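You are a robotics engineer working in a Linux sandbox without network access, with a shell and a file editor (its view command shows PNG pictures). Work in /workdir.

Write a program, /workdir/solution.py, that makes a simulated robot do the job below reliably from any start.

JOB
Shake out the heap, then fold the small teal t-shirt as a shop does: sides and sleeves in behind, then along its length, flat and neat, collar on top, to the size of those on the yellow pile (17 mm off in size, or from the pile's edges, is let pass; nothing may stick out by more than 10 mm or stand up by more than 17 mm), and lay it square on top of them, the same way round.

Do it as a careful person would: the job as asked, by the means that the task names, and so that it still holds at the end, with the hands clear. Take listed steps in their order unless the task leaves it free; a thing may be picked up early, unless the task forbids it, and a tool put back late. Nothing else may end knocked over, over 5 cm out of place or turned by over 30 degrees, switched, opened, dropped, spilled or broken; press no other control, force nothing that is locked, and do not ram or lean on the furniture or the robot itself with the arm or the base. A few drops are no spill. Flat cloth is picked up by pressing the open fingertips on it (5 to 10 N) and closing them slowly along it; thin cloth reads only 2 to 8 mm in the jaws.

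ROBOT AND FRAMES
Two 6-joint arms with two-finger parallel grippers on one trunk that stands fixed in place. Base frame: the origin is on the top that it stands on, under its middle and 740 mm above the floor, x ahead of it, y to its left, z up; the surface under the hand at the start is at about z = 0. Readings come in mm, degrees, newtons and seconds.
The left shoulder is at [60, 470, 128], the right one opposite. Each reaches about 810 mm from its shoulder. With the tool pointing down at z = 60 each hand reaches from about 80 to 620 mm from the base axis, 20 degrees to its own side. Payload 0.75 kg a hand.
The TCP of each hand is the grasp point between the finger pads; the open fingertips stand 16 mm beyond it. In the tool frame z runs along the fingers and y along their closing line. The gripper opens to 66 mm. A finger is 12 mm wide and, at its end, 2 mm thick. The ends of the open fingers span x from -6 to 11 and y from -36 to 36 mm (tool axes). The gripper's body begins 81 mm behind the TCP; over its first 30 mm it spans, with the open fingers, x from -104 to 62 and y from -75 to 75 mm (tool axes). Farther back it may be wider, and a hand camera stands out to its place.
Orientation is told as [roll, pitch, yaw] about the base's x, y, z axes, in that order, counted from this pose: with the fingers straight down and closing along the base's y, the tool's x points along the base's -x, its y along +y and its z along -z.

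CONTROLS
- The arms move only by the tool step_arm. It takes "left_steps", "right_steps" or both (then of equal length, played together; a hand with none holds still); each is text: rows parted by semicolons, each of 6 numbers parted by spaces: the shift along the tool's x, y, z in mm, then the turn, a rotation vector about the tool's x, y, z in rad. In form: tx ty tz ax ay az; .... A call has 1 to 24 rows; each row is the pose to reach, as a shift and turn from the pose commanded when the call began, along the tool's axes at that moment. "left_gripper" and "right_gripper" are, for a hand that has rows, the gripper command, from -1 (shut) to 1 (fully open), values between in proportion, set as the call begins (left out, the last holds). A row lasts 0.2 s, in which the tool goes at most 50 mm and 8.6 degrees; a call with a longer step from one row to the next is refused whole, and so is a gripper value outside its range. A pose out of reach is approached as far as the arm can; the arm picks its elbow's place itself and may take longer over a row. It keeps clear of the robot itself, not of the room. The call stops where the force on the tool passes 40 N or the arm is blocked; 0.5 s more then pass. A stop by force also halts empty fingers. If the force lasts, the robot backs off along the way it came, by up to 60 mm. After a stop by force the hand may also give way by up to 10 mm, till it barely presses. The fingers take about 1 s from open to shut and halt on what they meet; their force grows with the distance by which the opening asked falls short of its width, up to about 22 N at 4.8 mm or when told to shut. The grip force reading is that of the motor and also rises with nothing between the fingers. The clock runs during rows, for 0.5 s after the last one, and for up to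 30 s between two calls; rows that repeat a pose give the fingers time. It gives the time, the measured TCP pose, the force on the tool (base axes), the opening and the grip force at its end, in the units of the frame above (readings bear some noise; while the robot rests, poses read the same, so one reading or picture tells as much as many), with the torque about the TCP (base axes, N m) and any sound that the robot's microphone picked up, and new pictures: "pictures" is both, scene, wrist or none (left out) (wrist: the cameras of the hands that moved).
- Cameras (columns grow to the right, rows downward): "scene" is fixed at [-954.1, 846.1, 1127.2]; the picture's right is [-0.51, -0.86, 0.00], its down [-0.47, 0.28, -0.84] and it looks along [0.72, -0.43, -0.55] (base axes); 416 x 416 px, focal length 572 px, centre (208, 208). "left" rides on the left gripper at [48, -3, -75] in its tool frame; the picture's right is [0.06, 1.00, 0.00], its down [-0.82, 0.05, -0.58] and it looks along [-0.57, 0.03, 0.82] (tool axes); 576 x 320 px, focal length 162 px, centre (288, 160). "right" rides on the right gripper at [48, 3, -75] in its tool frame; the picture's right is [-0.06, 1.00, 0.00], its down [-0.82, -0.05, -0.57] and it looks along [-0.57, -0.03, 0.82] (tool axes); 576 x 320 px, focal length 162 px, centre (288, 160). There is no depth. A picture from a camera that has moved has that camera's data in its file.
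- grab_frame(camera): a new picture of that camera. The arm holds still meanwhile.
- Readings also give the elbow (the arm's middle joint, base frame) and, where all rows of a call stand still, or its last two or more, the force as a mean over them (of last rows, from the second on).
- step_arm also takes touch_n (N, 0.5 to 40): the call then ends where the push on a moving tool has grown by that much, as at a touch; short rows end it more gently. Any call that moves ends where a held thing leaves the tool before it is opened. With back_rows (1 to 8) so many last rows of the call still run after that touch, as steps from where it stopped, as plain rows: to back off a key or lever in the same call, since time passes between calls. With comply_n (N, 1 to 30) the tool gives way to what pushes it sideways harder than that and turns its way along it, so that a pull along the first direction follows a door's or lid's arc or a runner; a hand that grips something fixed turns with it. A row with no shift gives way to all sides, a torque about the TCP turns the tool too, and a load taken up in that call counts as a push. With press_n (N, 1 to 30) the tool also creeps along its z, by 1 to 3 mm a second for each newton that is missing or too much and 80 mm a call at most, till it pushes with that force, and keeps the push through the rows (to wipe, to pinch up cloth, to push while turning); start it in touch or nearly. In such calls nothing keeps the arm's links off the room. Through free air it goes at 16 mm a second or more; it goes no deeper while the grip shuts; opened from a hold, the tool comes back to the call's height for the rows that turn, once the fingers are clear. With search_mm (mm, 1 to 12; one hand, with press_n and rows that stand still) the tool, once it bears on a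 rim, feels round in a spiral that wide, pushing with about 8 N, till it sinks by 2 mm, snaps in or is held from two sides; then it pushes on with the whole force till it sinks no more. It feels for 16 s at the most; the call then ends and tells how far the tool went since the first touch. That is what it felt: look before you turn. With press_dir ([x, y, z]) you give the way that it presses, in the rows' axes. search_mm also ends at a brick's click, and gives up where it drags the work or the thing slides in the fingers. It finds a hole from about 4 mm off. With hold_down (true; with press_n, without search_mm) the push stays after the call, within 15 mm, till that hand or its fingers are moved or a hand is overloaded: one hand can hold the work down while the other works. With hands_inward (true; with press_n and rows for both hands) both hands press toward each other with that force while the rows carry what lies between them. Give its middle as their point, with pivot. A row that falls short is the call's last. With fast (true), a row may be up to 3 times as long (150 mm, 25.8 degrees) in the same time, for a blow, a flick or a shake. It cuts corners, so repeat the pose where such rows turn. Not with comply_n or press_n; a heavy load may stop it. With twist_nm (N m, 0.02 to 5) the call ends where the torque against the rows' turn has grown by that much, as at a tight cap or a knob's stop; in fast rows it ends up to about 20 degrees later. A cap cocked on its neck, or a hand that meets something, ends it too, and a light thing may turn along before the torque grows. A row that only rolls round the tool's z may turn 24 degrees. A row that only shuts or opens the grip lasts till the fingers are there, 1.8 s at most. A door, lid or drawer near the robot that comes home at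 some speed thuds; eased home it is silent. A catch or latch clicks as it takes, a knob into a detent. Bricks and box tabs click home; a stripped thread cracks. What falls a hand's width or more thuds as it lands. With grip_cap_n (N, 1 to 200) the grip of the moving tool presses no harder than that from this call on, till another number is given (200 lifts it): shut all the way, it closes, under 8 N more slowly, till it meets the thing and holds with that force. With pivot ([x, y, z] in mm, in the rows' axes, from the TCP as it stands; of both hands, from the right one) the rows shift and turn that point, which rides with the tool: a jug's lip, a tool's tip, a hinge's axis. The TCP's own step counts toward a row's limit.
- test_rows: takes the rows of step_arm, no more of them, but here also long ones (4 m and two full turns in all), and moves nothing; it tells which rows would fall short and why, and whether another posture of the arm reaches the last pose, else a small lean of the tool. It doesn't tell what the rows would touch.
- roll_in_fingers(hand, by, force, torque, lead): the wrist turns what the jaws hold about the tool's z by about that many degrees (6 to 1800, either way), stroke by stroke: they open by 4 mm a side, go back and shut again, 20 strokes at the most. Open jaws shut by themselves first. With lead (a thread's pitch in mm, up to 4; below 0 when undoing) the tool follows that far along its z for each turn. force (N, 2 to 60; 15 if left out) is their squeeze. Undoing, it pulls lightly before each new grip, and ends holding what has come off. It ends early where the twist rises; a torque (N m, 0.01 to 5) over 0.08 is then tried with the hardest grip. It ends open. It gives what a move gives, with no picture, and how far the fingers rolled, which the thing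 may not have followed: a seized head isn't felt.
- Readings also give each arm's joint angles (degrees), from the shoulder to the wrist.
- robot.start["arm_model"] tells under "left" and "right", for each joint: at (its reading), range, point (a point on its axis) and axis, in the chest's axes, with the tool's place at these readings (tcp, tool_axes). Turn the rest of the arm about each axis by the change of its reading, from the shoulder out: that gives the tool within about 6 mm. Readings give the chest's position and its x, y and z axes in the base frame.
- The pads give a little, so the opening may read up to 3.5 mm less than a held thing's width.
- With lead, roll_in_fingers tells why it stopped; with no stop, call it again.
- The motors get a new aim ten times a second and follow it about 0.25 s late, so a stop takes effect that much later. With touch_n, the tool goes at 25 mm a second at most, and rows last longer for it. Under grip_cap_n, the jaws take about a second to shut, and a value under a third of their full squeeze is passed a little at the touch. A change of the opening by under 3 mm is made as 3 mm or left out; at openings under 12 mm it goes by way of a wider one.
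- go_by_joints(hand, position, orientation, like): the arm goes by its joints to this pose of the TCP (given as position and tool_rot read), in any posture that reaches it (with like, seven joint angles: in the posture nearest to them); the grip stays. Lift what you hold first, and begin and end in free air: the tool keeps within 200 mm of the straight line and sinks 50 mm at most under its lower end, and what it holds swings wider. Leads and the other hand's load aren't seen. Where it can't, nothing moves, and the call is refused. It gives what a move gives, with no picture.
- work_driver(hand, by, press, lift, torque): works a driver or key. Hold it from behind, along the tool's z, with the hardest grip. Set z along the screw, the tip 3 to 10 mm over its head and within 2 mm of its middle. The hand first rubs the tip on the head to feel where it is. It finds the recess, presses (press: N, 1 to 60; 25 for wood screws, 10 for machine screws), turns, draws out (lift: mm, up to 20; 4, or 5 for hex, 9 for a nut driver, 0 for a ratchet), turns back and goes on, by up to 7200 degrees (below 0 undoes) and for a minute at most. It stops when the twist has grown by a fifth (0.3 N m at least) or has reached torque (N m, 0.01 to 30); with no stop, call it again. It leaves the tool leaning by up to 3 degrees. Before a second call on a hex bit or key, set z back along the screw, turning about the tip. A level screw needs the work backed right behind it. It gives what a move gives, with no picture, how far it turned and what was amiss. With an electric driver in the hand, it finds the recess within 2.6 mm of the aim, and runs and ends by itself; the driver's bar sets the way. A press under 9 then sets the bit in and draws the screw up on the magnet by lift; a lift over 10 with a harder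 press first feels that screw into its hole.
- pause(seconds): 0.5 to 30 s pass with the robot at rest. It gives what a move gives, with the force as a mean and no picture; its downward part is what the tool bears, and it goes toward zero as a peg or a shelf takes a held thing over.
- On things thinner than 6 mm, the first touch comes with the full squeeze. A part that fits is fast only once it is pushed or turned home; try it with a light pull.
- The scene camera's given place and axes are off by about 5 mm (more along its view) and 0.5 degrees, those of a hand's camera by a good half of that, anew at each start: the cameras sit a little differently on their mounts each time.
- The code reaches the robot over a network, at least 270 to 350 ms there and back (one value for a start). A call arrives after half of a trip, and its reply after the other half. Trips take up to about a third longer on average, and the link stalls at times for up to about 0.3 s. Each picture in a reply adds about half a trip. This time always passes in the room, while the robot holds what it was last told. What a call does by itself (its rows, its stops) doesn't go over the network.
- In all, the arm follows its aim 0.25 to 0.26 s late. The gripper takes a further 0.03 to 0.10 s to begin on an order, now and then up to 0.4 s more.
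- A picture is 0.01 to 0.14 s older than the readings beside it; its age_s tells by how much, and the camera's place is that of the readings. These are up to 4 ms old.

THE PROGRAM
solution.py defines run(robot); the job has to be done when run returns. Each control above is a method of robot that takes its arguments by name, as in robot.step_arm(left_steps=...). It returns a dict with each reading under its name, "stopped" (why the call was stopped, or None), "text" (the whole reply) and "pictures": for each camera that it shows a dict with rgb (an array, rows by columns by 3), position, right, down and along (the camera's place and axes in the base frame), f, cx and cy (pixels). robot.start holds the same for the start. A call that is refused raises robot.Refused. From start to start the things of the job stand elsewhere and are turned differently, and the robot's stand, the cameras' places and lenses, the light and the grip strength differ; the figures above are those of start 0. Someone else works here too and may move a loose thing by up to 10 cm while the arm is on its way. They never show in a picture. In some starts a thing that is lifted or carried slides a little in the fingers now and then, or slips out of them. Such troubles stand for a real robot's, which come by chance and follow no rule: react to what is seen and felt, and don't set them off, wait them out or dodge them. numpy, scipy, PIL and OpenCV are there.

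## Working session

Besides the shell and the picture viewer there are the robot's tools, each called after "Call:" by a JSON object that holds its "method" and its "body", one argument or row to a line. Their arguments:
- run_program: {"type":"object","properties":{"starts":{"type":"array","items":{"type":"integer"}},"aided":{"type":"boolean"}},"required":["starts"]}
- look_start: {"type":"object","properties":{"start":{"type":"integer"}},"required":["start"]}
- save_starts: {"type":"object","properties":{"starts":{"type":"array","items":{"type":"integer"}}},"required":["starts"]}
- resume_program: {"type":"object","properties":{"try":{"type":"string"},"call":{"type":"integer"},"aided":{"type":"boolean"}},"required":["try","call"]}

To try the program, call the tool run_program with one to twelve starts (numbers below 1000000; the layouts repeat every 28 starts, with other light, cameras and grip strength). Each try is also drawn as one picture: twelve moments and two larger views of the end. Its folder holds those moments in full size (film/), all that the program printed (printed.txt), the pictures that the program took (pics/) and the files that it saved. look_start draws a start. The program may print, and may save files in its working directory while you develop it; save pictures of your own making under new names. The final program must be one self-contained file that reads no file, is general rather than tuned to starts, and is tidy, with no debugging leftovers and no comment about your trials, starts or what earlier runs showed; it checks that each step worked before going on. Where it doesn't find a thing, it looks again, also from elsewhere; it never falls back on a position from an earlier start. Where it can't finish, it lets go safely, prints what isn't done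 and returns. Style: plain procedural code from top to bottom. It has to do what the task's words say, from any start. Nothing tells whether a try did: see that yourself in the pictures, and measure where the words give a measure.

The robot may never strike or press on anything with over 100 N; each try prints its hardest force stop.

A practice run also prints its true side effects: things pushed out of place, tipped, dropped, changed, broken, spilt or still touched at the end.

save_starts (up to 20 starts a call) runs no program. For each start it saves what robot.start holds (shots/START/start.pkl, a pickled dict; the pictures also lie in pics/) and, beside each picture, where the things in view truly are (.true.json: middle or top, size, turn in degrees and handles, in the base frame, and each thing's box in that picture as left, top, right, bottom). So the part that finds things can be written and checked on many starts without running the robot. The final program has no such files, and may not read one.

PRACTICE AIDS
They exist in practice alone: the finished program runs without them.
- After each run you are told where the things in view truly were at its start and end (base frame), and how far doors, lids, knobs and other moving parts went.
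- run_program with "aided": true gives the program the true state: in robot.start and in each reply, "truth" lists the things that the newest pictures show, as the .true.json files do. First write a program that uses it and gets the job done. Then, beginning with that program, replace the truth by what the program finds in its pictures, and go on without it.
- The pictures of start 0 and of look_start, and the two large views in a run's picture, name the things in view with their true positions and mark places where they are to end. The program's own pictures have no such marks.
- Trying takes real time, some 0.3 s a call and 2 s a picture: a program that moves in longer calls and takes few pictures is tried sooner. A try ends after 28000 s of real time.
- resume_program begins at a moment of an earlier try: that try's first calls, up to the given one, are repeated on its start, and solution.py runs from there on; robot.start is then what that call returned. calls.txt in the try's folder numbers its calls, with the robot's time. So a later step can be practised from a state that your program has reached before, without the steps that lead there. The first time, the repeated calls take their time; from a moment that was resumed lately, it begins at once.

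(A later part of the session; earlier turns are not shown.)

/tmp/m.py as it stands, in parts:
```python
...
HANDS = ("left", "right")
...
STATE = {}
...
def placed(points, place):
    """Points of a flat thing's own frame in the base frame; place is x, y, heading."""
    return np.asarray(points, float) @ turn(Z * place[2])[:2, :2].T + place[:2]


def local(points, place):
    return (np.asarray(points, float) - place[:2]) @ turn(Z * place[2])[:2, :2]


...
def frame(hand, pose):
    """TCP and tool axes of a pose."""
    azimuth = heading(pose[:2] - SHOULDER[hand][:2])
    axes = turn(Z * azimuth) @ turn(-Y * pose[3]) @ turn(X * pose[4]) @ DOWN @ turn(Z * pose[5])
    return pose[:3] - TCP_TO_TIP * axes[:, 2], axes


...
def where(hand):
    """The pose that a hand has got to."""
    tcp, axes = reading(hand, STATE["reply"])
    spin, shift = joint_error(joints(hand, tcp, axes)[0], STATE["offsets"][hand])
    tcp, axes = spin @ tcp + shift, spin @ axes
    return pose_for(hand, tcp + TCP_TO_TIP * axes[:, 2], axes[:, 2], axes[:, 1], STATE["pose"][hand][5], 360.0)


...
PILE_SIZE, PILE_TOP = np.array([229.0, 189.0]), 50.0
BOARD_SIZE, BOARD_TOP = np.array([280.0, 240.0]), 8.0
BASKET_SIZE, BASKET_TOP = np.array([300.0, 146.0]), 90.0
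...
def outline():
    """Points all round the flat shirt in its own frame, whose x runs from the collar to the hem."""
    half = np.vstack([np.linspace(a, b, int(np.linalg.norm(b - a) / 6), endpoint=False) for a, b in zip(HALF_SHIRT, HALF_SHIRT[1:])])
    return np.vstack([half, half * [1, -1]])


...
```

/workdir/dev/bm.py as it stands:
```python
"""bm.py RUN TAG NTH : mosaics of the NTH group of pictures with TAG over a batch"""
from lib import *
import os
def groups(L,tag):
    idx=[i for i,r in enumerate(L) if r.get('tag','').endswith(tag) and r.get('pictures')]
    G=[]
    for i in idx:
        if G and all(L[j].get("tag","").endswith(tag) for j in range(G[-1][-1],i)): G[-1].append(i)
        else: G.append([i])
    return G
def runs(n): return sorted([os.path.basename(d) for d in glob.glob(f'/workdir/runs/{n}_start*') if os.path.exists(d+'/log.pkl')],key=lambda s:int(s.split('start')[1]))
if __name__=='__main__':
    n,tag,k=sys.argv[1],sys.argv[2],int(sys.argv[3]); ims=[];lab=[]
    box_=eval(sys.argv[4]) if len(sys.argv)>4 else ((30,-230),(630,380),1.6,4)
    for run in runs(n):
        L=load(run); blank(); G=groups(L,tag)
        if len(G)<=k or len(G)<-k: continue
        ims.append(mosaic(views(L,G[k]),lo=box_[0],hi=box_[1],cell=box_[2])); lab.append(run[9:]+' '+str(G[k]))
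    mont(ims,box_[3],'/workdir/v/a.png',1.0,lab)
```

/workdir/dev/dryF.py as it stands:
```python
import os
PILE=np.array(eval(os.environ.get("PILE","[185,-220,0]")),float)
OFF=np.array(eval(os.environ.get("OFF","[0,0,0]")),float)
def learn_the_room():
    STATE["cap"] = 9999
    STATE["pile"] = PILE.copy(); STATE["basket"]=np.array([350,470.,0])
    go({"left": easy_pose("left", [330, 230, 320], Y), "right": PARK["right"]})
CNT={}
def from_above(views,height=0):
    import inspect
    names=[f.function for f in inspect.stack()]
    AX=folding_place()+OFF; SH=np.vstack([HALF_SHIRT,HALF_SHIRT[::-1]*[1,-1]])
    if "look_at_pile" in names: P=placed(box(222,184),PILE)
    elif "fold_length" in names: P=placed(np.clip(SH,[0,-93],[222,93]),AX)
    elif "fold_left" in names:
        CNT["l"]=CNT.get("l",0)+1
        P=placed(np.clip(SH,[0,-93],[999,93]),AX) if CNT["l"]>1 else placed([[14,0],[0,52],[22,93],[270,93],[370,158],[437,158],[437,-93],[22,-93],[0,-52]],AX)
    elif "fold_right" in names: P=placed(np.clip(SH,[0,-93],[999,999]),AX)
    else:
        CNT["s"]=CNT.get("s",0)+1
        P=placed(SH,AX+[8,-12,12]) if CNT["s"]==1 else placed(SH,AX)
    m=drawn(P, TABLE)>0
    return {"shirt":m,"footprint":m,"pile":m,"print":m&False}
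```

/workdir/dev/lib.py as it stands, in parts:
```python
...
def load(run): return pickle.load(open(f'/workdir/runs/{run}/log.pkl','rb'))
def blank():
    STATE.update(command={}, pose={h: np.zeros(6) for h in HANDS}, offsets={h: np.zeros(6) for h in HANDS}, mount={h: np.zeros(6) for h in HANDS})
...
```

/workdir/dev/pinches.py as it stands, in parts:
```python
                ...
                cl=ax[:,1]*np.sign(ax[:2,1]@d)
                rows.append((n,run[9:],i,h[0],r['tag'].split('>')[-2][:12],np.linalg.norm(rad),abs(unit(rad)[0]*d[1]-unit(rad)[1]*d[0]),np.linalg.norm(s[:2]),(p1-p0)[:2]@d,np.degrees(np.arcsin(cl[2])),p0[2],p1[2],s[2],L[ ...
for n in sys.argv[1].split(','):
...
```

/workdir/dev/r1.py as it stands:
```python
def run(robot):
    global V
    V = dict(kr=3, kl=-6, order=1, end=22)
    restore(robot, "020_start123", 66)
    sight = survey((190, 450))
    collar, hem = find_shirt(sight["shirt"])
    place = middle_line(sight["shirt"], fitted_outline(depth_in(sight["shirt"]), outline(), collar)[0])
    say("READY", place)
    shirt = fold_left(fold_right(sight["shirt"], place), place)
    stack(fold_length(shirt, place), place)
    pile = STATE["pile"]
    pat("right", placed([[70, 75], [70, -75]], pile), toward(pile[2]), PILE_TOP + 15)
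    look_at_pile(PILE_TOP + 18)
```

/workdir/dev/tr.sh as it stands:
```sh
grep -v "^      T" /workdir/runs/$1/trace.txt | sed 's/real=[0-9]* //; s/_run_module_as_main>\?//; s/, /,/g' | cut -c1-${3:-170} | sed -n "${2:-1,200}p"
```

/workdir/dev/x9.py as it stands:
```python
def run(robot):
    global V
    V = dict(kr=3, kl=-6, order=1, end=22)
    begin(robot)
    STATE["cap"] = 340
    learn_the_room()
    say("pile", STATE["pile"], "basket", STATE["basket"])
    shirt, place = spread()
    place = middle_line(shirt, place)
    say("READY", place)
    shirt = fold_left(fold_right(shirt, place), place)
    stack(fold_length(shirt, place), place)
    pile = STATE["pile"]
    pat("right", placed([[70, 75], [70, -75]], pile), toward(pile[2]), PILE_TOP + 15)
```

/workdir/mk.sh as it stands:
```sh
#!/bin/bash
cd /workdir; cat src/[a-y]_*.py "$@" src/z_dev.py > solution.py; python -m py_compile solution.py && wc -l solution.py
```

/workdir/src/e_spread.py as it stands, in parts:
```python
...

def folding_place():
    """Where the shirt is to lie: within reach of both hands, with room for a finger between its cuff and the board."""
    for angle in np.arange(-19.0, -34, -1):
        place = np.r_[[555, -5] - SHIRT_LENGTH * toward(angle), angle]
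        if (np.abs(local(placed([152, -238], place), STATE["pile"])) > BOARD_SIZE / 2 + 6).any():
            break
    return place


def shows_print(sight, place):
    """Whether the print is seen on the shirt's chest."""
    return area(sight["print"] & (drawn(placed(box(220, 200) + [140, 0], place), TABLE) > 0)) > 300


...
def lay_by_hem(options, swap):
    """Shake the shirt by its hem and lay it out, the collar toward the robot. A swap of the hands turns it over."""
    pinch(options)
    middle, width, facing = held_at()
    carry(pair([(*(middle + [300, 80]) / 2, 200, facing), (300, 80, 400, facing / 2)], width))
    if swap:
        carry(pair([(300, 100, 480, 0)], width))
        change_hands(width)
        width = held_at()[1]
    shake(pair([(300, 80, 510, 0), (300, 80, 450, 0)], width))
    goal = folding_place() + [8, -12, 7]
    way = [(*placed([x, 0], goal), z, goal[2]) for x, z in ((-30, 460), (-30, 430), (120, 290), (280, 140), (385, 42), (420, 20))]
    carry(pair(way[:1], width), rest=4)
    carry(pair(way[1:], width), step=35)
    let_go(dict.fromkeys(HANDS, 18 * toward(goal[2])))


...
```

```bash
cd /workdir; python - <<'E'
p='src/e_spread.py'; s=open(p).read()
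old=s[s.index('def folding_place'):s.index('def shows_print')]
new='''def folding_place():
    """Where the shirt is to lie: clear of the pile and, if the basket allows, with its cuff clear of the board."""
    place = np.array([145.0, 140.0, -20.0])
    while True:
        right_cuff, left_cuff = placed([[152, -238], [152, 238]], place)
        on_pile = (np.abs(local(placed(outline(), place), STATE["pile"])) < PILE_SIZE / 2 + 16).all(1).any()
        on_board = (np.abs(local(right_cuff, STATE["pile"])) < BOARD_SIZE / 2 + 2).all()
        if not on_pile and not (on_board and local(left_cuff, STATE["basket"])[1] < -BASKET_SIZE[1] / 2 - 55):
            return place
        place[1] += 3


'''
s=s.replace(old,new)
s=s.replace("goal = folding_place() + [8, -12, 7]","goal = folding_place() + [10, -10, 8]")
open(p,'w').write(s)
E
sed -i 's/STATE\["basket"\]=np.array(\[350,470.,0\])/STATE["basket"]=np.array([350,500.,0])/' dev/dryF.py
./mk.sh dev/x9.py dev/dryF.py; cd /workdir; for P in "[195,-176,1]" "[178,-225,4]"; do PILE=$P python dev/fake.py 015_start1 0 2>&1 | grep -v "nip\|let_go\|survey" | sed 's/real=[0-9]* //; s/, /,/g; s/F\[[^]]*\]//g' | cut -c1-150 & done; wait
```

```text
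1366 solution.py
[1] dry>learn_the_room t=1.8 l:[330,230,320,0,0,-42]  o66.0 g0 r:[330,-300,280,0,0,0]  o66.0 g0 
pile [195.0,-176.0,1.0] basket [350.0,500.0,0.0]
shoulders [152.1,191.6,-8.1] 0.6000000238418579
shoulders [151.9,191.5,-8.2] 0.5
shoulders [152.1,191.7,-8.1] 0.6000000238418579
hem [578.0,132.0,352.0] 1.0 0.8 2.1
ready? [153.3,191.7,-8.1] astray [8.3,-11.3,11.9] err -13.6 at [13.2,-6.3] print 0.0
[5] spread>lay_better>lay_by_shoulders>pinch t=12.0 l:[209,294,130,10,-3,48]  o38.0 g0 r:[179,76,130,6,-6,-5]  o38.0 g0 
[10] spread>lay_better>lay_by_shoulders t=22.8 l:[387,194,515,54,0,58]  o3.0 g0 r:[312,-13,515,65,1,-4]  o3.0 g0 
[11] spread>lay_better>lay_by_shoulders>shake t=23.8 l:[387,194,515,54,0,58]  o3.0 g0 r:[312,-13,515,66,0,-4]  o3.0 g0 
[12] spread>lay_better>lay_by_shoulders>shake t=27.4 l:[387,194,515,54,0,58]  o3.0 g0 r:[312,-13,515,66,0,-4]  o3.0 g0 
[13] spread>lay_better>lay_by_shoulders t=30.2 l:[620,148,420,69,0,64]  o3.0 g0 r:[545,-60,420,66,0,-13]  o3.0 g0 
[14] spread>lay_better>lay_by_shoulders t=34.8 l:[225,291,17,0,0,63]  o3.0 g0 r:[150,84,17,8,-1,11]  o3.0 g0 
shoulders [144.0,203.1,-20.1] 0.5
shoulders [144.1,202.9,-19.9] 0.5
shoulders [143.9,203.1,-20.1] 0.5
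hem [548.0,54.0,340.0] 1.0 0.9 0.8
ready? [144.9,202.9,-20.0] astray [-0.1,-0.1,0.0] err -13.7 at [41.6,-136.8] print 0.0
READY [144.1,203.4,-20.0]
[21] fold_right>turn_over>pinch t=49.8 l:[203,-41,133,1,-18,-92]  o38.0 g0 r:[483,-77,133,11,3,63]  o38.0 g0 
[26] dry>fold_right>turn_over t=60.8 l:[276,171,19,4,-30,-19]  o3.0 g0 r:[516,14,15,26,-11,62]  o3.0 g0 
[27] fold_right>turn_over>settle t=62.0 l:[276,170,17,4,-30,-19]  o3.0 g0 r:[517,14,13,26,-11,62]  o3.0 g0 
crease [-94,-94,-93,-93,-93,-93,-93,-92,-93,-93]
[33] fold_left>turn_over>pinch t=73.6 l:[345,355,133,-11,-1,26]  o38.0 g0 r:[329,-300,283,0,0,0]  o38.0 g0 
[38] dry>fold_left>turn_over t=84.6 l:[260,128,19,-28,11,-69]  o3.0 g0 
[39] fold_left>turn_over>settle t=85.8 l:[260,128,17,-28,11,-69]  o3.0 g0 
crease [93,93,93,92,92,93,107,132,157,158]
[45] fold_left>turn_over>pinch t=96.8 l:[584,201,133,16,-5,-8]  o38.0 g0 r:[329,-300,283,0,0,0]  o38.0 g0 
[50] dry>fold_left>turn_over t=106.6 l:[545,92,15,17,29,-19]  o3.0 g0 
crease [94,94,93,94,92,93,93,93,93,93]
strip [353.6,127.1,-20.0] [432.4,187.8]
[56] dry>fold_length>pinch t=119.4 l:[570,126,133,23,-23,54]  o42.0 g0 r:[520,-10,133,30,14,-14]  o42.0 g0 
hem held [194.3,-0.0] end [-189.7,0.0]
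[61] dry>fold_length t=131.4 l:[199,258,27,20,-25,49]  o3.0 g0 r:[151,126,27,9,0,11]  o3.0 g0 
[62] dry>fold_length t=132.4 l:[199,258,27,20,-25,49]  o3.0 g0 r:[151,126,27,9,0,11]  o3.0 g0 
[68] dry>stack t=144.4 l:[330,401,283,0,0,0]  o66 g0 
[69] stack>look_at_pile t=146.8 r:[119,-206,293,0,0,77]  o66 g0 
[70] stack>look_at_pile t=148.6 r:[220,-146,293,0,0,64]  o66 g0 
piled [195.0,-176.0,1.1] [224.1,186.1] packet [252.5,163.9,-19.9] [217.5,188.3]
[71] dry>stack>pinch t=152.2 l:[196,259,133,16,-10,50]  o48.0 g0 r:[150,126,133,23,-25,11]  o48.0 g0 
[76] dry>stack t=160.0 l:[206,255,5,16,-10,50]  o3.0 g0 r:[159,123,10,23,-25,11]  o3.0 g0 
held [-74.1,-0.0]
[77] dry>stack t=163.6 l:[361,199,303,13,-29,64]  o3.0 g0 r:[313,67,303,39,0,-4]  o3.0 g0 
[78] dry>stack t=168.2 l:[91,-107,276,40,-10,1]  o3.0 g0 r:[93,-248,276,-2,12,-10]  o3.0 g0 
[79] dry>stack t=172.2 l:[263,-104,75,36,-21,15]  o3.0 g0 r:[266,-245,75,-8,9,-44]  o3.0 g0 
[80] dry>stack>settle t=173.4 l:[264,-104,73,36,-21,15]  o3.0 g0 r:[266,-245,73,-8,9,-44]  o3.0 g0 
[81] dry>stack t=174.4 l:[264,-104,73,36,-21,15]  o3.0 g0 r:[266,-245,73,-8,9,-44]  o3.0 g0 
[85] dry>stack t=182.6 l:[330,401,283,0,0,0]  o22.0 g0 
[86] stack>look_at_pile t=186.6 r:[119,-206,293,0,0,77]  o66 g0 
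[87] stack>look_at_pile t=188.4 r:[219,-146,293,0,0,64]  o66 g0 
laid [195.0,-176.0,1.1] [224.1,186.1]
[88] dry>pat t=191.8 r:[263,-100,123,0,0,-30]  o36.0 g0 
[89] dry>pat t=193.0 r:[263,-100,83,0,0,-30]  o36.0 g0 
[90] dry>pat t=195.0 r:[263,-100,83,0,0,-30]  o36.0 g0 
[91] dry>pat t=196.0 r:[263,-100,123,0,0,-30]  o36.0 g0 
[92] dry>pat t=197.6 r:[266,-250,123,0,0,-44]  o36.0 g0 
[93] dry>pat t=198.8 r:[266,-250,83,0,0,-44]  o36.0 g0 
[94] dry>pat t=200.8 r:[266,-250,83,0,0,-44]  o36.0 g0 
[95] dry>pat t=201.8 r:[266,-250,123,0,0,-44]  o36.0 g0 

[1] dry>learn_the_room t=1.8 l:[330,230,320,0,0,-42]  o66.0 g0 r:[330,-300,280,0,0,0]  o66.0 g0 
pile [178.0,-225.0,4.0] basket [350.0,500.0,0.0]
shoulders [152.1,165.2,-8.3] 0.6000000238418579
shoulders [151.9,165.3,-8.3] 0.6000000238418579
shoulders [152.0,165.5,-8.2] 0.6000000238418579
hem [578.0,102.0,352.0] 1.0 0.8 2.3
ready? [153.1,164.5,-8.1] astray [8.1,-11.5,11.9] err -13.9 at [13.2,-6.3] print 0.0
[5] spread>lay_better>lay_by_shoulders>pinch t=12.0 l:[247,328,130,5,3,61]  o38.0 g0 r:[197,-18,130,1,-6,-9]  o38.0 g0 
[10] spread>lay_better>lay_by_shoulders t=22.4 l:[410,254,487,45,0,74]  o3.0 g0 r:[290,-75,487,51,0,-6]  o3.0 g0 
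[11] spread>lay_better>lay_by_shoulders>shake t=23.4 l:[410,254,487,45,0,74]  o3.0 g0 r:[290,-75,487,51,0,-6]  o3.0 g0 
[12] spread>lay_better>lay_by_shoulders>shake t=27.0 l:[410,254,487,45,0,74]  o3.0 g0 r:[290,-75,487,51,0,-6]  o3.0 g0 
[13] spread>lay_better>lay_by_shoulders t=29.8 l:[642,181,392,66,0,75]  o3.0 g0 r:[523,-148,392,48,0,-25]  o3.0 g0 
[14] spread>lay_better>lay_by_shoulders t=34.4 l:[274,315,17,0,0,74]  o3.0 g0 r:[154,-14,17,0,0,8]  o3.0 g0 
shoulders [144.0,177.0,-20.1] 0.5
shoulders [144.1,176.8,-19.9] 0.5
shoulders [144.0,176.9,-20.1] 0.6000000238418579
hem [548.0,24.0,340.0] 1.0 0.9 2.7
ready? [144.7,175.5,-19.9] astray [-0.3,-0.5,0.1] err -13.7 at [41.6,-136.8] print 0.0
READY [143.9,176.6,-20.0]
[21] fold_right>turn_over>pinch t=49.4 l:[202,-70,133,6,0,-83]  o38.0 g0 r:[483,-105,133,8,3,61]  o38.0 g0 
[26] dry>fold_right>turn_over t=60.4 l:[277,144,19,5,-30,-10]  o3.0 g0 r:[517,-12,15,23,-12,61]  o3.0 g0 
crease [-93,-94,-92,-92,-94,-93,-93,-93,-93,-92]
[32] fold_left>turn_over>pinch t=71.8 l:[346,327,133,-2,-6,22]  o38.0 g0 r:[329,-300,283,0,0,0]  o38.0 g0 
[37] dry>fold_left>turn_over t=83.0 l:[260,100,19,-29,10,-70]  o3.0 g0 
crease [94,94,94,93,93,94,107,133,158,158]
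[43] fold_left>turn_over>pinch t=94.0 l:[585,174,133,19,-4,-10]  o38.0 g0 r:[329,-300,283,0,0,0]  o38.0 g0 
[48] dry>fold_left>turn_over t=103.8 l:[544,64,15,22,28,-21]  o3.0 g0 
[49] fold_left>turn_over>settle t=105.0 l:[544,64,13,22,28,-21]  o3.0 g0 
crease [94,92,92,93,93,93,92,92,92,94]
strip [353.5,100.0,-20.0] [433.1,187.3]
[55] dry>fold_length>pinch t=118.0 l:[569,98,133,30,-30,48]  o42.0 g0 r:[521,-35,133,28,17,-23]  o42.0 g0 
hem held [193.9,0.0] end [-189.7,0.0]
[60] dry>fold_length t=130.0 l:[199,231,27,16,-18,47]  o3.0 g0 r:[151,99,27,24,-4,10]  o3.0 g0 
[61] dry>fold_length>settle t=131.2 l:[199,230,25,16,-18,47]  o3.0 g0 r:[151,99,25,24,-4,10]  o3.0 g0 
[62] dry>fold_length t=132.2 l:[199,230,25,16,-18,47]  o3.0 g0 r:[151,99,25,24,-4,10]  o3.0 g0 
[68] dry>stack t=144.2 l:[329,400,284,0,0,0]  o66 g0 
[69] stack>look_at_pile t=146.8 r:[102,-255,293,-3,0,79]  o66 g0 
[70] stack>look_at_pile t=148.6 r:[202,-195,293,0,0,63]  o66 g0 
piled [178.1,-224.5,3.9] [224.5,185.5] packet [252.4,136.9,-20.0] [217.8,187.2]
[71] dry>stack>pinch t=152.2 l:[196,232,133,16,-10,47]  o48.0 g0 r:[149,100,133,23,-25,11]  o48.0 g0 
[76] dry>stack t=160.0 l:[206,228,5,16,-10,47]  o3.0 g0 r:[159,97,10,23,-25,11]  o3.0 g0 
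held [-74.3,0.0]
[77] dry>stack t=163.4 l:[361,172,303,11,-22,63]  o3.0 g0 r:[313,40,303,33,3,-5]  o3.0 g0 
[78] dry>stack t=168.2 l:[70,-162,276,48,2,-2]  o3.0 g0 r:[80,-301,276,-18,0,-10]  o3.0 g0 
[79] dry>stack t=172.2 l:[243,-150,75,47,-9,8]  o3.0 g0 r:[252,-290,75,0,0,-51]  o3.0 g0 
[80] dry>stack>settle t=173.4 l:[243,-150,73,47,-9,8]  o3.0 g0 r:[253,-289,73,0,0,-51]  o3.0 g0 
[81] dry>stack t=174.4 l:[243,-150,73,47,-9,8]  o3.0 g0 r:[253,-289,73,0,0,-51]  o3.0 g0 
[85] dry>stack t=182.8 l:[329,400,283,0,0,0]  o22.0 g0 
[86] stack>look_at_pile t=186.8 r:[103,-255,293,-3,0,79]  o66 g0 
[87] stack>look_at_pile t=188.6 r:[202,-195,293,0,0,63]  o66 g0 
laid [178.1,-224.5,3.9] [224.5,185.5]
[88] dry>pat t=192.0 r:[242,-145,123,0,0,-33]  o36.0 g0 
[89] dry>pat t=193.2 r:[242,-145,83,0,0,-33]  o36.0 g0 
[90] dry>pat t=195.2 r:[242,-145,83,0,0,-33]  o36.0 g0 
[91] dry>pat t=196.2 r:[242,-145,123,0,0,-33]  o36.0 g0 
[92] dry>pat t=197.8 r:[252,-295,123,0,0,-52]  o36.0 g0 
[93] dry>pat t=199.0 r:[252,-295,83,0,0,-52]  o36.0 g0 
[94] dry>pat t=201.0 r:[252,-295,83,0,0,-52]  o36.0 g0 
[95] dry>pat t=202.0 r:[252,-295,123,0,0,-52]  o36.0 g0 
```

```bash
cd /workdir; ./mk.sh dev/r1.py
```

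```text
1342 solution.py
```

Call:
{"method": "resume_program", "body": {
  "try": "020_start123",
  "call": 66,
  "aided": true
}}

```text
start 123: the program ran to its end; ended at 304 s after 59 calls; force stops 0; side effects: child shirt is still touched; picture: runs/024_start123/film.png
truly, at the start (base frame, mm): small teal t-shirt middle [170.0, 132.0, 37.0], its own corners (two of the hem, then the upper outer ends) [[163.0, 199.0, 1.0], [172.0, 141.0, 2.0], [63.0, 98.0, 1.0], [244.0, 187.0, 1.0]], the middle of its top edge [147.0, 89.0, 7.0], 18% lying open; washing basket middle [340.0, 458.0, 45.0], turned 158.0 degrees; folded yellow t-shirt middle [152.0, -234.0, 39.0], turned -103.0 degrees; folded yellow t-shirt middle [150.0, -233.0, 18.0], turned -105.0 degrees; right ironing board middle [150.0, -230.0, 4.0], turned -104.0 degrees
truly, at the end (base frame, mm): small teal t-shirt middle [338.0, 54.0, 9.0], its own corners (two of the hem, then the upper outer ends) [[524.0, -51.0, 24.0], [511.0, 30.0, 26.0], [254.0, 62.0, 45.0], [267.0, 123.0, 17.0]], the middle of its top edge [160.0, 126.0, 3.0], 50% lying open; right ironing board middle [148.0, -225.0, 4.0], turned -103.0 degrees; folded yellow t-shirt middle [148.0, -231.0, 18.0], turned -105.0 degrees; folded yellow t-shirt middle [148.0, -234.0, 39.0], turned -103.0 degrees; washing basket middle [340.0, 458.0, 45.0], turned 158.0 degrees
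EXC ld_length
    pinch([end_grips(strip, place, size[1], 0, 22)], width=42, thickness=4)
    ~~~~~^^^^^^^^^^^^^^^^^^^^^^^^^^^^^^^^^^^^^^^^^^^^^^^^^^^^^^^^^^^^^^^^^^
  File "solution.py", line 627, in pinch
    raise Setback("the fingers caught no cloth")
<run_path>.Setback: the fingers caught no cloth
```

```bash
cd /workdir/dev; ./tr.sh 024_start123 1,200 160 | grep -v "let_go\|survey t" | head -70; python sv.py 024 1.2 0,4 4
```

```text
shoulders [150.3,135.8,-18.1] 1.600000023841858
shoulders [153.4,141.8,-20.2] 2.5
shoulders [152.0,139.7,-20.3] 2.4000000953674316
hem [542.0,-12.0,344.0] 1.0 5.1 3.4
READY [150.3,136.2,-22.0]
[3] fold_right>turn_over>pinch t=195.3 l:[202,-107,120,16,0,-82] F[-2,11,-2] o37.7 g0 r:[477,-151,123,5,3,59] F[-8,-7,-3] o38.0 g0 
[4] fold_right>turn_over>pinch>nip t=197.3 l:[205,-124,25,14,0,-82] F[0,7,1] o37.7 g0 r:[475,-159,31,6,3,59] F[2,1,3] o38.0 g0 
[5] fold_right>turn_over>pinch>nip t=198.8 l:[205,-125,7,8,0,-82] F[-4,15,3] o37.7 g0 r:[471,-161,5,6,3,60] F[1,1,3] o38.0 g0 !!gaps 105 1 42 
[6] fold_right>turn_over>pinch>nip t=200.2 l:[205,-125,7,9,0,-82] F[4,-13,9] o37.7 g0 r:[471,-160,4,5,3,60] F[-10,-7,13] o39.0 g3 !!gaps 106 1 42 
[7] fold_right>turn_over>pinch>nip t=201.7 l:[203,-119,7,9,0,-82] F[3,-13,9] o37.2 g0 r:[475,-156,4,5,3,60] F[-10,-8,5] o38.5 g2 
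[8] fold_right>turn_over>pinch>nip t=203.7 l:[200,-100,4,9,0,-82] F[3,-13,7] o2.6 g30 r:[485,-135,3,6,3,60] F[-8,-6,9] o2.3 g30 
[9] fold_right>turn_over t=208.3 l:[290,95,22,6,-29,-9] F[1,0,4] o2.3 g30 r:[508,-71,9,9,-12,64] F[-8,-10,2] o2.3 g29 
[10] fold_right>turn_over>settle t=209.6 l:[288,96,17,5,-29,-9] F[1,-1,2] o2.3 g30 r:[509,-69,10,9,-12,64] F[-10,-9,1] o2.3 g30 
crease [-88,-94,-92,-89,-88,-87,-84,-79,-86,-72]
[16] fold_left>turn_over>pinch t=223.4 l:[360,277,128,-10,-2,22] F[6,-4,0] o38.0 g0 r:[334,-300,269,0,0,0] F[6,3,2] o37.7 g0 
[17] fold_left>turn_over>pinch>nip t=225.2 l:[371,284,37,-9,-2,22] F[2,0,3] o38.0 g0 
[18] fold_left>turn_over>pinch>nip t=226.8 l:[368,286,4,-9,-2,22] F[2,0,6] o38.0 g0 !!gaps 495 -6 310 
[19] fold_left>turn_over>pinch>nip t=228.3 l:[368,286,4,-9,-2,22] F[5,-1,9] o38.2 g1 !!gaps 495 -6 310 
[20] fold_left>turn_over>pinch>nip t=229.7 l:[367,286,4,-9,-2,23] F[10,0,7] o38.7 g2 !!gaps 494 -6 310 
[21] fold_left>turn_over>pinch>nip t=231.1 l:[362,283,4,-9,-1,23] F[9,2,6] o39.0 g2 !!gaps 491 -6 310 
[22] fold_left>turn_over>pinch>nip t=233.1 l:[341,264,3,-9,-2,23] F[6,-1,8] o2.3 g30 
[23] fold_left>turn_over t=237.6 l:[268,59,13,-28,11,-61] F[-5,11,1] o2.1 g30 
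crease [81,86,87,92,95,99,102,137,154,98]
[29] fold_left>turn_over>pinch t=250.4 l:[554,133,128,19,-4,-13] F[-10,7,-2] o38.0 g0 r:[335,-300,273,0,0,-1] F[5,1,2] o37.7 g0 
[30] fold_left>turn_over>pinch>nip t=252.2 l:[561,142,31,10,-4,-12] F[-12,7,0] o38.0 g0 
[31] fold_left>turn_over>pinch>nip t=253.7 l:[565,141,10,11,-4,-12] F[2,-1,3] o38.0 g0 
[32] fold_left>turn_over>pinch>nip t=255.1 l:[565,137,6,11,-4,-12] F[-2,0,10] o38.2 g0 
[33] fold_left>turn_over>pinch>nip t=257.2 l:[560,121,7,11,-4,-12] F[-8,6,7] o0.0 g23 
MISSED left
[34] fold_left>turn_over>pinch t=258.2 l:[557,123,13,10,-4,-12] F[-4,3,-2] o0.0 g23 
[35] fold_left>turn_over>pinch>nip t=259.4 l:[565,138,15,10,-4,-12] F[9,-6,-2] o50.2 g0 
[36] fold_left>turn_over>pinch>nip t=260.6 l:[563,138,8,10,-4,-12] F[11,-6,1] o50.2 g0 
[37] fold_left>turn_over>pinch>nip t=262.1 l:[563,132,9,11,-4,-12] F[1,0,1] o50.2 g0 
[38] fold_left>turn_over>pinch>nip t=264.4 l:[558,110,8,11,-4,-12] F[-9,8,8] o2.1 g30 
[39] fold_left>turn_over t=266.9 l:[524,32,14,23,28,-21] F[-8,9,7] o2.1 g30 
[40] fold_left>turn_over>settle t=268.1 l:[524,31,13,23,28,-21] F[8,-8,8] o2.1 g30 
[41] fold_left>turn_over>settle t=269.3 l:[522,33,13,23,28,-20] F[8,-10,9] o2.1 g30 
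crease [81,86,87,88,91,92,89,82,67,59]
strip [356.5,50.4,-20.7] [428.5,185.7]
[47] fold_length>pinch t=284.8 l:[532,61,122,25,-22,48] F[-12,7,-2] o42.1 g0 r:[518,-85,123,19,14,-27] F[-3,-3,0] o41.9 g0 
[48] fold_length>pinch>nip t=286.7 l:[548,58,22,22,-22,50] F[-10,7,0] o42.1 g0 r:[532,-90,23,13,14,-29] F[-9,-6,-1] o41.9 g0 
[49] fold_length>pinch>nip t=288.2 l:[553,57,6,17,-22,52] F[-14,9,3] o42.1 g0 r:[537,-87,11,14,14,-29] F[3,2,4] o41.9 g0 
[50] fold_length>pinch>nip t=289.6 l:[552,58,7,18,-22,51] F[15,-9,8] o41.3 g0 r:[534,-86,7,13,14,-28] F[2,-1,11] o41.1 g0 
[51] fold_length>pinch>nip t=291.1 l:[547,60,7,18,-22,51] F[12,-6,8] o41.1 g0 r:[534,-87,7,14,14,-29] F[10,5,8] o41.9 g0 
[52] fold_length>pinch>nip t=292.5 l:[546,61,7,19,-22,51] F[16,-9,8] o41.1 g0 r:[533,-87,6,15,14,-29] F[14,7,7] o42.4 g2 
[53] fold_length>pinch>nip t=294.6 l:[524,64,7,18,-22,52] F[11,-6,8] o0.0 g18 r:[510,-78,7,14,14,-29] F[11,5,8] o2.3 g30 
MISSED left
[54] fold_length>pinch t=295.6 l:[522,66,6,17,-22,52] F[3,-1,-3] o0.0 g18 
[55] fold_length>pinch>nip t=296.9 l:[549,62,21,22,-22,50] F[-12,6,0] o54.3 g0 
[56] fold_length>pinch>nip t=298.3 l:[552,60,7,17,-22,52] F[-13,8,4] o54.6 g1 
[57] fold_length>pinch>nip t=299.7 l:[552,60,7,18,-22,51] F[10,-5,7] o54.1 g0 
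[58] fold_length>pinch>nip t=301.1 l:[548,63,7,18,-22,51] F[14,-8,7] o53.6 g0 
[59] fold_length>pinch>nip t=303.3 l:[521,65,7,18,-22,52] F[13,-8,8] o0.0 g24 
Traceback (most recent call last):
  File "solution.py",line 1323,in run
    main(Spy(robot))
    ~~~~^^^^^^^^^^^^
  File "solution.py",line 1268,in run
    stack(fold_length(shirt,place),place)
          ~~~~~~~~~~~^^^^^^^^^^^^^^
  File "solution.py",line 1212,in fold_length
    pinch([end_grips(strip,place,size[1],0,22)],width=42,thickness=4)
    ~~~~~^^^^^^^^^^^^^^^^^^^^^^^^^^^^^^^^^^^^^^^^^^^^^^^^^^^^^^^^^^^^^^^^^^
  File "solution.py",line 627,in pinch
    raise Setback("the fingers caught no cloth")
<run_path>.Setback: the fingers caught no cloth

3
```

View /workdir/v/a.png

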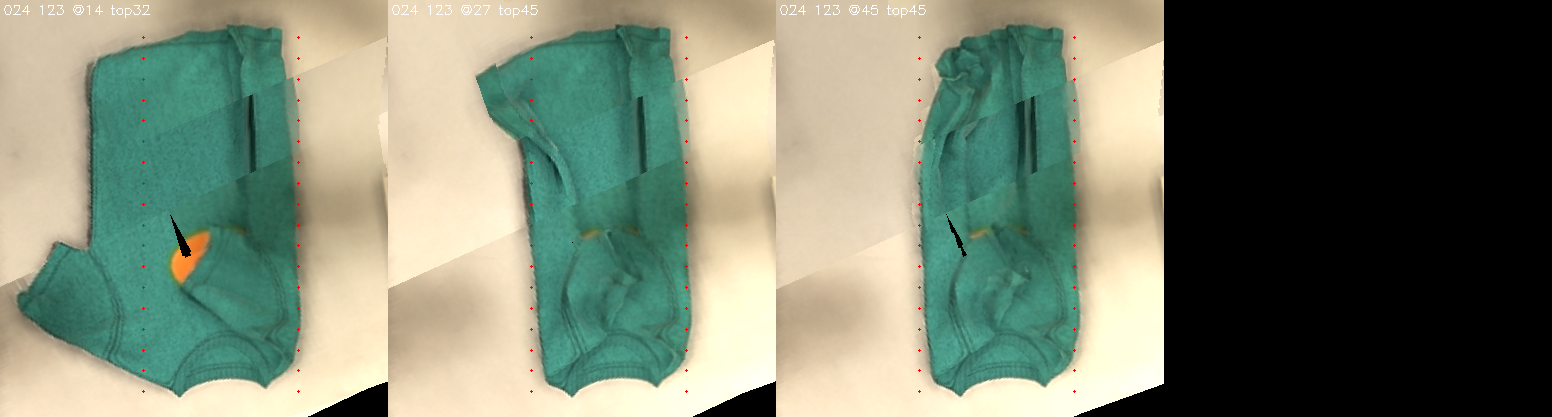

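```bash
cd /workdir/dev; cat pinches.py; cat > /tmp/a.py <<'E'
import sys; sys.path.insert(0,'/workdir/dev')
from bm import *
L=load('024_start123'); blank()
place=np.array([150.3,136.2,-22.0])
for i,r in enumerate(L):
    if any(k in r.get('tag','') for k in('nip','let_go','settle')) or r.get('tag','').endswith('turn_over'):
        STATE['reply']=r; STATE['offsets']=r['offsets']; out=[]
        for h in HANDS:
            if h+'_steps' in r['args']:
                STATE['pose'][h]=np.zeros(6); p=where(h); ax=frame(h,p)[1]; w=r[h+'_opening']/2+1
                f=[p[:3]+s*w*ax[:,1] for s in(1,-1)]
                out.append(h[0]+' '+' '.join(str(np.r_[local(q[:2],place),q[2]].round().astype(int).tolist()).replace(' ','') for q in f)+' xz%.1f'%(abs(ax[2,0])*6))
        print(i,r['tag'][-14:],*out)
E
python /tmp/a.py
```

```text
from bm import *
rows=[]
for n in sys.argv[1].split(','):
  for run in runs(n):
    L=load(run); blank()
    for i,r in enumerate(L):
        a=r.get('args',{})
        if 'press_n' in a and -1 in (a.get('left_gripper'),a.get('right_gripper')) and 'left_position' in r:
            STATE['offsets']=r['offsets']
            for h in HANDS:
                if h+'_steps' not in a: continue
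                STATE['reply']=L[i-1]; p0=where(h); STATE['reply']=r; p1=where(h)
                ax=frame(h,p0)[1]; s=ax@np.array(a[h+'_steps'].split(';')[-1].split()[:3],float)
                d=unit(s[:2]); rad=p0[:2]-SHOULDER[h][:2]
                cl=ax[:,1]*np.sign(ax[:2,1]@d)
                rows.append((n,run[9:],i,h[0],r['tag'].split('>')[-2][:12],np.linalg.norm(rad),abs(unit(rad)[0]*d[1]-unit(rad)[1]*d[0]),np.linalg.norm(s[:2]),(p1-p0)[:2]@d,np.degrees(np.arcsin(cl[2])),p0[2],p1[2],s[2],L[i-1][h+'_contact_force'][2],r[h+'_contact_force'][2],r[h+'_opening'],bool(r['stopped'])))
for n in sys.argv[1].split(','):
    R=[r for r in rows if r[0]==n]; print(n,len(R),'fails',sum(r[15]<0.6 for r in R))
    for lo,hi in ((0,.4),(.4,.8),(.8,1.1)):
      for rl,rh in ((0,480),(480,900)):
        Q=[r for r in R if lo<=r[6]<hi and rl<=r[5]<rh]
        if Q: print('  tang',lo,'r',rl,len(Q),'fails',sum(r[15]<0.6 for r in Q),'lag %.0f+-%.0f'%(np.mean([r[7]-r[8] for r in Q]),np.std([r[7]-r[8] for r in Q])),'z1 %.1f'%np.mean([r[11] for r in Q]),'F0 %.0f F1 %.0f'%(np.mean([r[13] for r in Q]),np.mean([r[14] for r in Q])))
for r in rows:
    if r[15]<0.6 or r[16] or len(sys.argv)>2: print(*r[:5],'r%.0f t%.1f cmd%.0f act%.0f cant%.0f z%.0f>%.0f dz%.0f F%.0f>%.0f o%.1f'%r[5:16],'STOP'*r[16])
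4 over>pinch>nip l [139,-203,20] [157,-237,30] xz0.2 r [412,-132,33] [412,-172,29] xz0.0
5 over>pinch>nip l [140,-204,4] [158,-239,10] xz0.1 r [409,-135,7] [408,-175,2] xz0.0
6 over>pinch>nip l [140,-205,4] [158,-239,10] xz0.1 r [409,-134,6] [408,-175,2] xz0.0
7 over>pinch>nip l [136,-200,3] [154,-234,10] xz0.1 r [410,-129,6] [410,-169,2] xz0.0
8 over>pinch>nip l [134,-199,4] [136,-203,5] xz0.2 r [412,-124,4] [412,-128,3] xz0.0
9 ight>turn_over l [146,16,21] [144,13,23] xz0.1 r [409,-55,9] [409,-60,9] xz1.5
10 rn_over>settle l [143,16,16] [141,13,18] xz0.1 r [409,-53,10] [409,-58,10] xz1.6
11 rn_over>let_go l [147,23,10] [136,5,22] xz0.1 r [408,-43,10] [407,-67,10] xz1.5
12 rn_over>let_go l [153,45,10] [143,27,22] xz0.1 r [412,-17,13] [413,-41,9] xz2.0
13 rn_over>let_go l [153,44,125] [143,25,137] xz0.0 r [406,-20,121] [408,-44,114] xz2.3
17 over>pinch>nip l [159,237,35] [139,203,39] xz0.8
18 over>pinch>nip l [156,238,2] [136,204,6] xz0.8
19 over>pinch>nip l [156,238,2] [136,203,6] xz0.8
20 over>pinch>nip l [155,237,2] [134,203,6] xz0.8
21 over>pinch>nip l [152,233,2] [131,199,5] xz0.8
22 over>pinch>nip l [131,192,3] [128,188,3] xz0.8
23 left>turn_over l [137,-26,14] [138,-30,12] xz0.5
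24 rn_over>let_go l [135,-18,18] [141,-38,6] xz0.5
25 rn_over>let_go l [145,-38,21] [151,-59,11] xz0.2
26 rn_over>let_go l [146,-40,132] [152,-62,126] xz0.3
30 over>pinch>nip l [379,180,29] [379,140,33] xz1.0
31 over>pinch>nip l [382,179,8] [382,140,12] xz1.0
32 over>pinch>nip l [384,176,4] [384,136,9] xz1.0
33 over>pinch>nip l [385,141,7] [385,139,7] xz1.1
35 over>pinch>nip l [383,183,12] [384,131,17] xz0.9
36 over>pinch>nip l [382,182,6] [382,131,11] xz0.9
37 over>pinch>nip l [385,176,6] [384,124,12] xz1.0
38 over>pinch>nip l [388,131,8] [388,127,8] xz1.1
39 left>turn_over l [385,45,15] [386,41,14] xz3.1
40 rn_over>settle l [386,45,14] [386,41,12] xz3.1
41 rn_over>settle l [383,45,14] [383,42,13] xz3.1
42 rn_over>let_go l [383,57,18] [387,34,12] xz3.1
43 rn_over>let_go l [380,38,18] [384,15,12] xz3.3
44 rn_over>let_go l [374,30,114] [376,7,108] xz3.7
48 ngth>pinch>nip l [419,84,23] [377,70,21] xz3.0 r [417,-68,26] [460,-66,21] xz1.9
49 ngth>pinch>nip l [424,84,7] [382,71,6] xz2.7 r [420,-63,13] [464,-62,9] xz1.9
50 ngth>pinch>nip l [423,85,7] [381,72,7] xz2.8 r [418,-63,9] [461,-62,5] xz1.9
51 ngth>pinch>nip l [417,85,8] [376,72,7] xz2.8 r [417,-64,9] [461,-62,5] xz2.0
52 ngth>pinch>nip l [416,85,8] [375,72,7] xz2.8 r [416,-65,8] [461,-62,5] xz2.0
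53 ngth>pinch>nip l [375,74,7] [373,73,7] xz2.8 r [412,-64,7] [416,-63,7] xz2.0
55 ngth>pinch>nip l [425,90,23] [372,71,19] xz3.0
56 ngth>pinch>nip l [428,88,7] [374,71,6] xz2.8
57 ngth>pinch>nip l [428,89,7] [374,72,6] xz2.8
58 ngth>pinch>nip l [422,89,8] [369,72,6] xz2.8
59 ngth>pinch>nip l [371,73,7] [369,72,7] xz2.8
```

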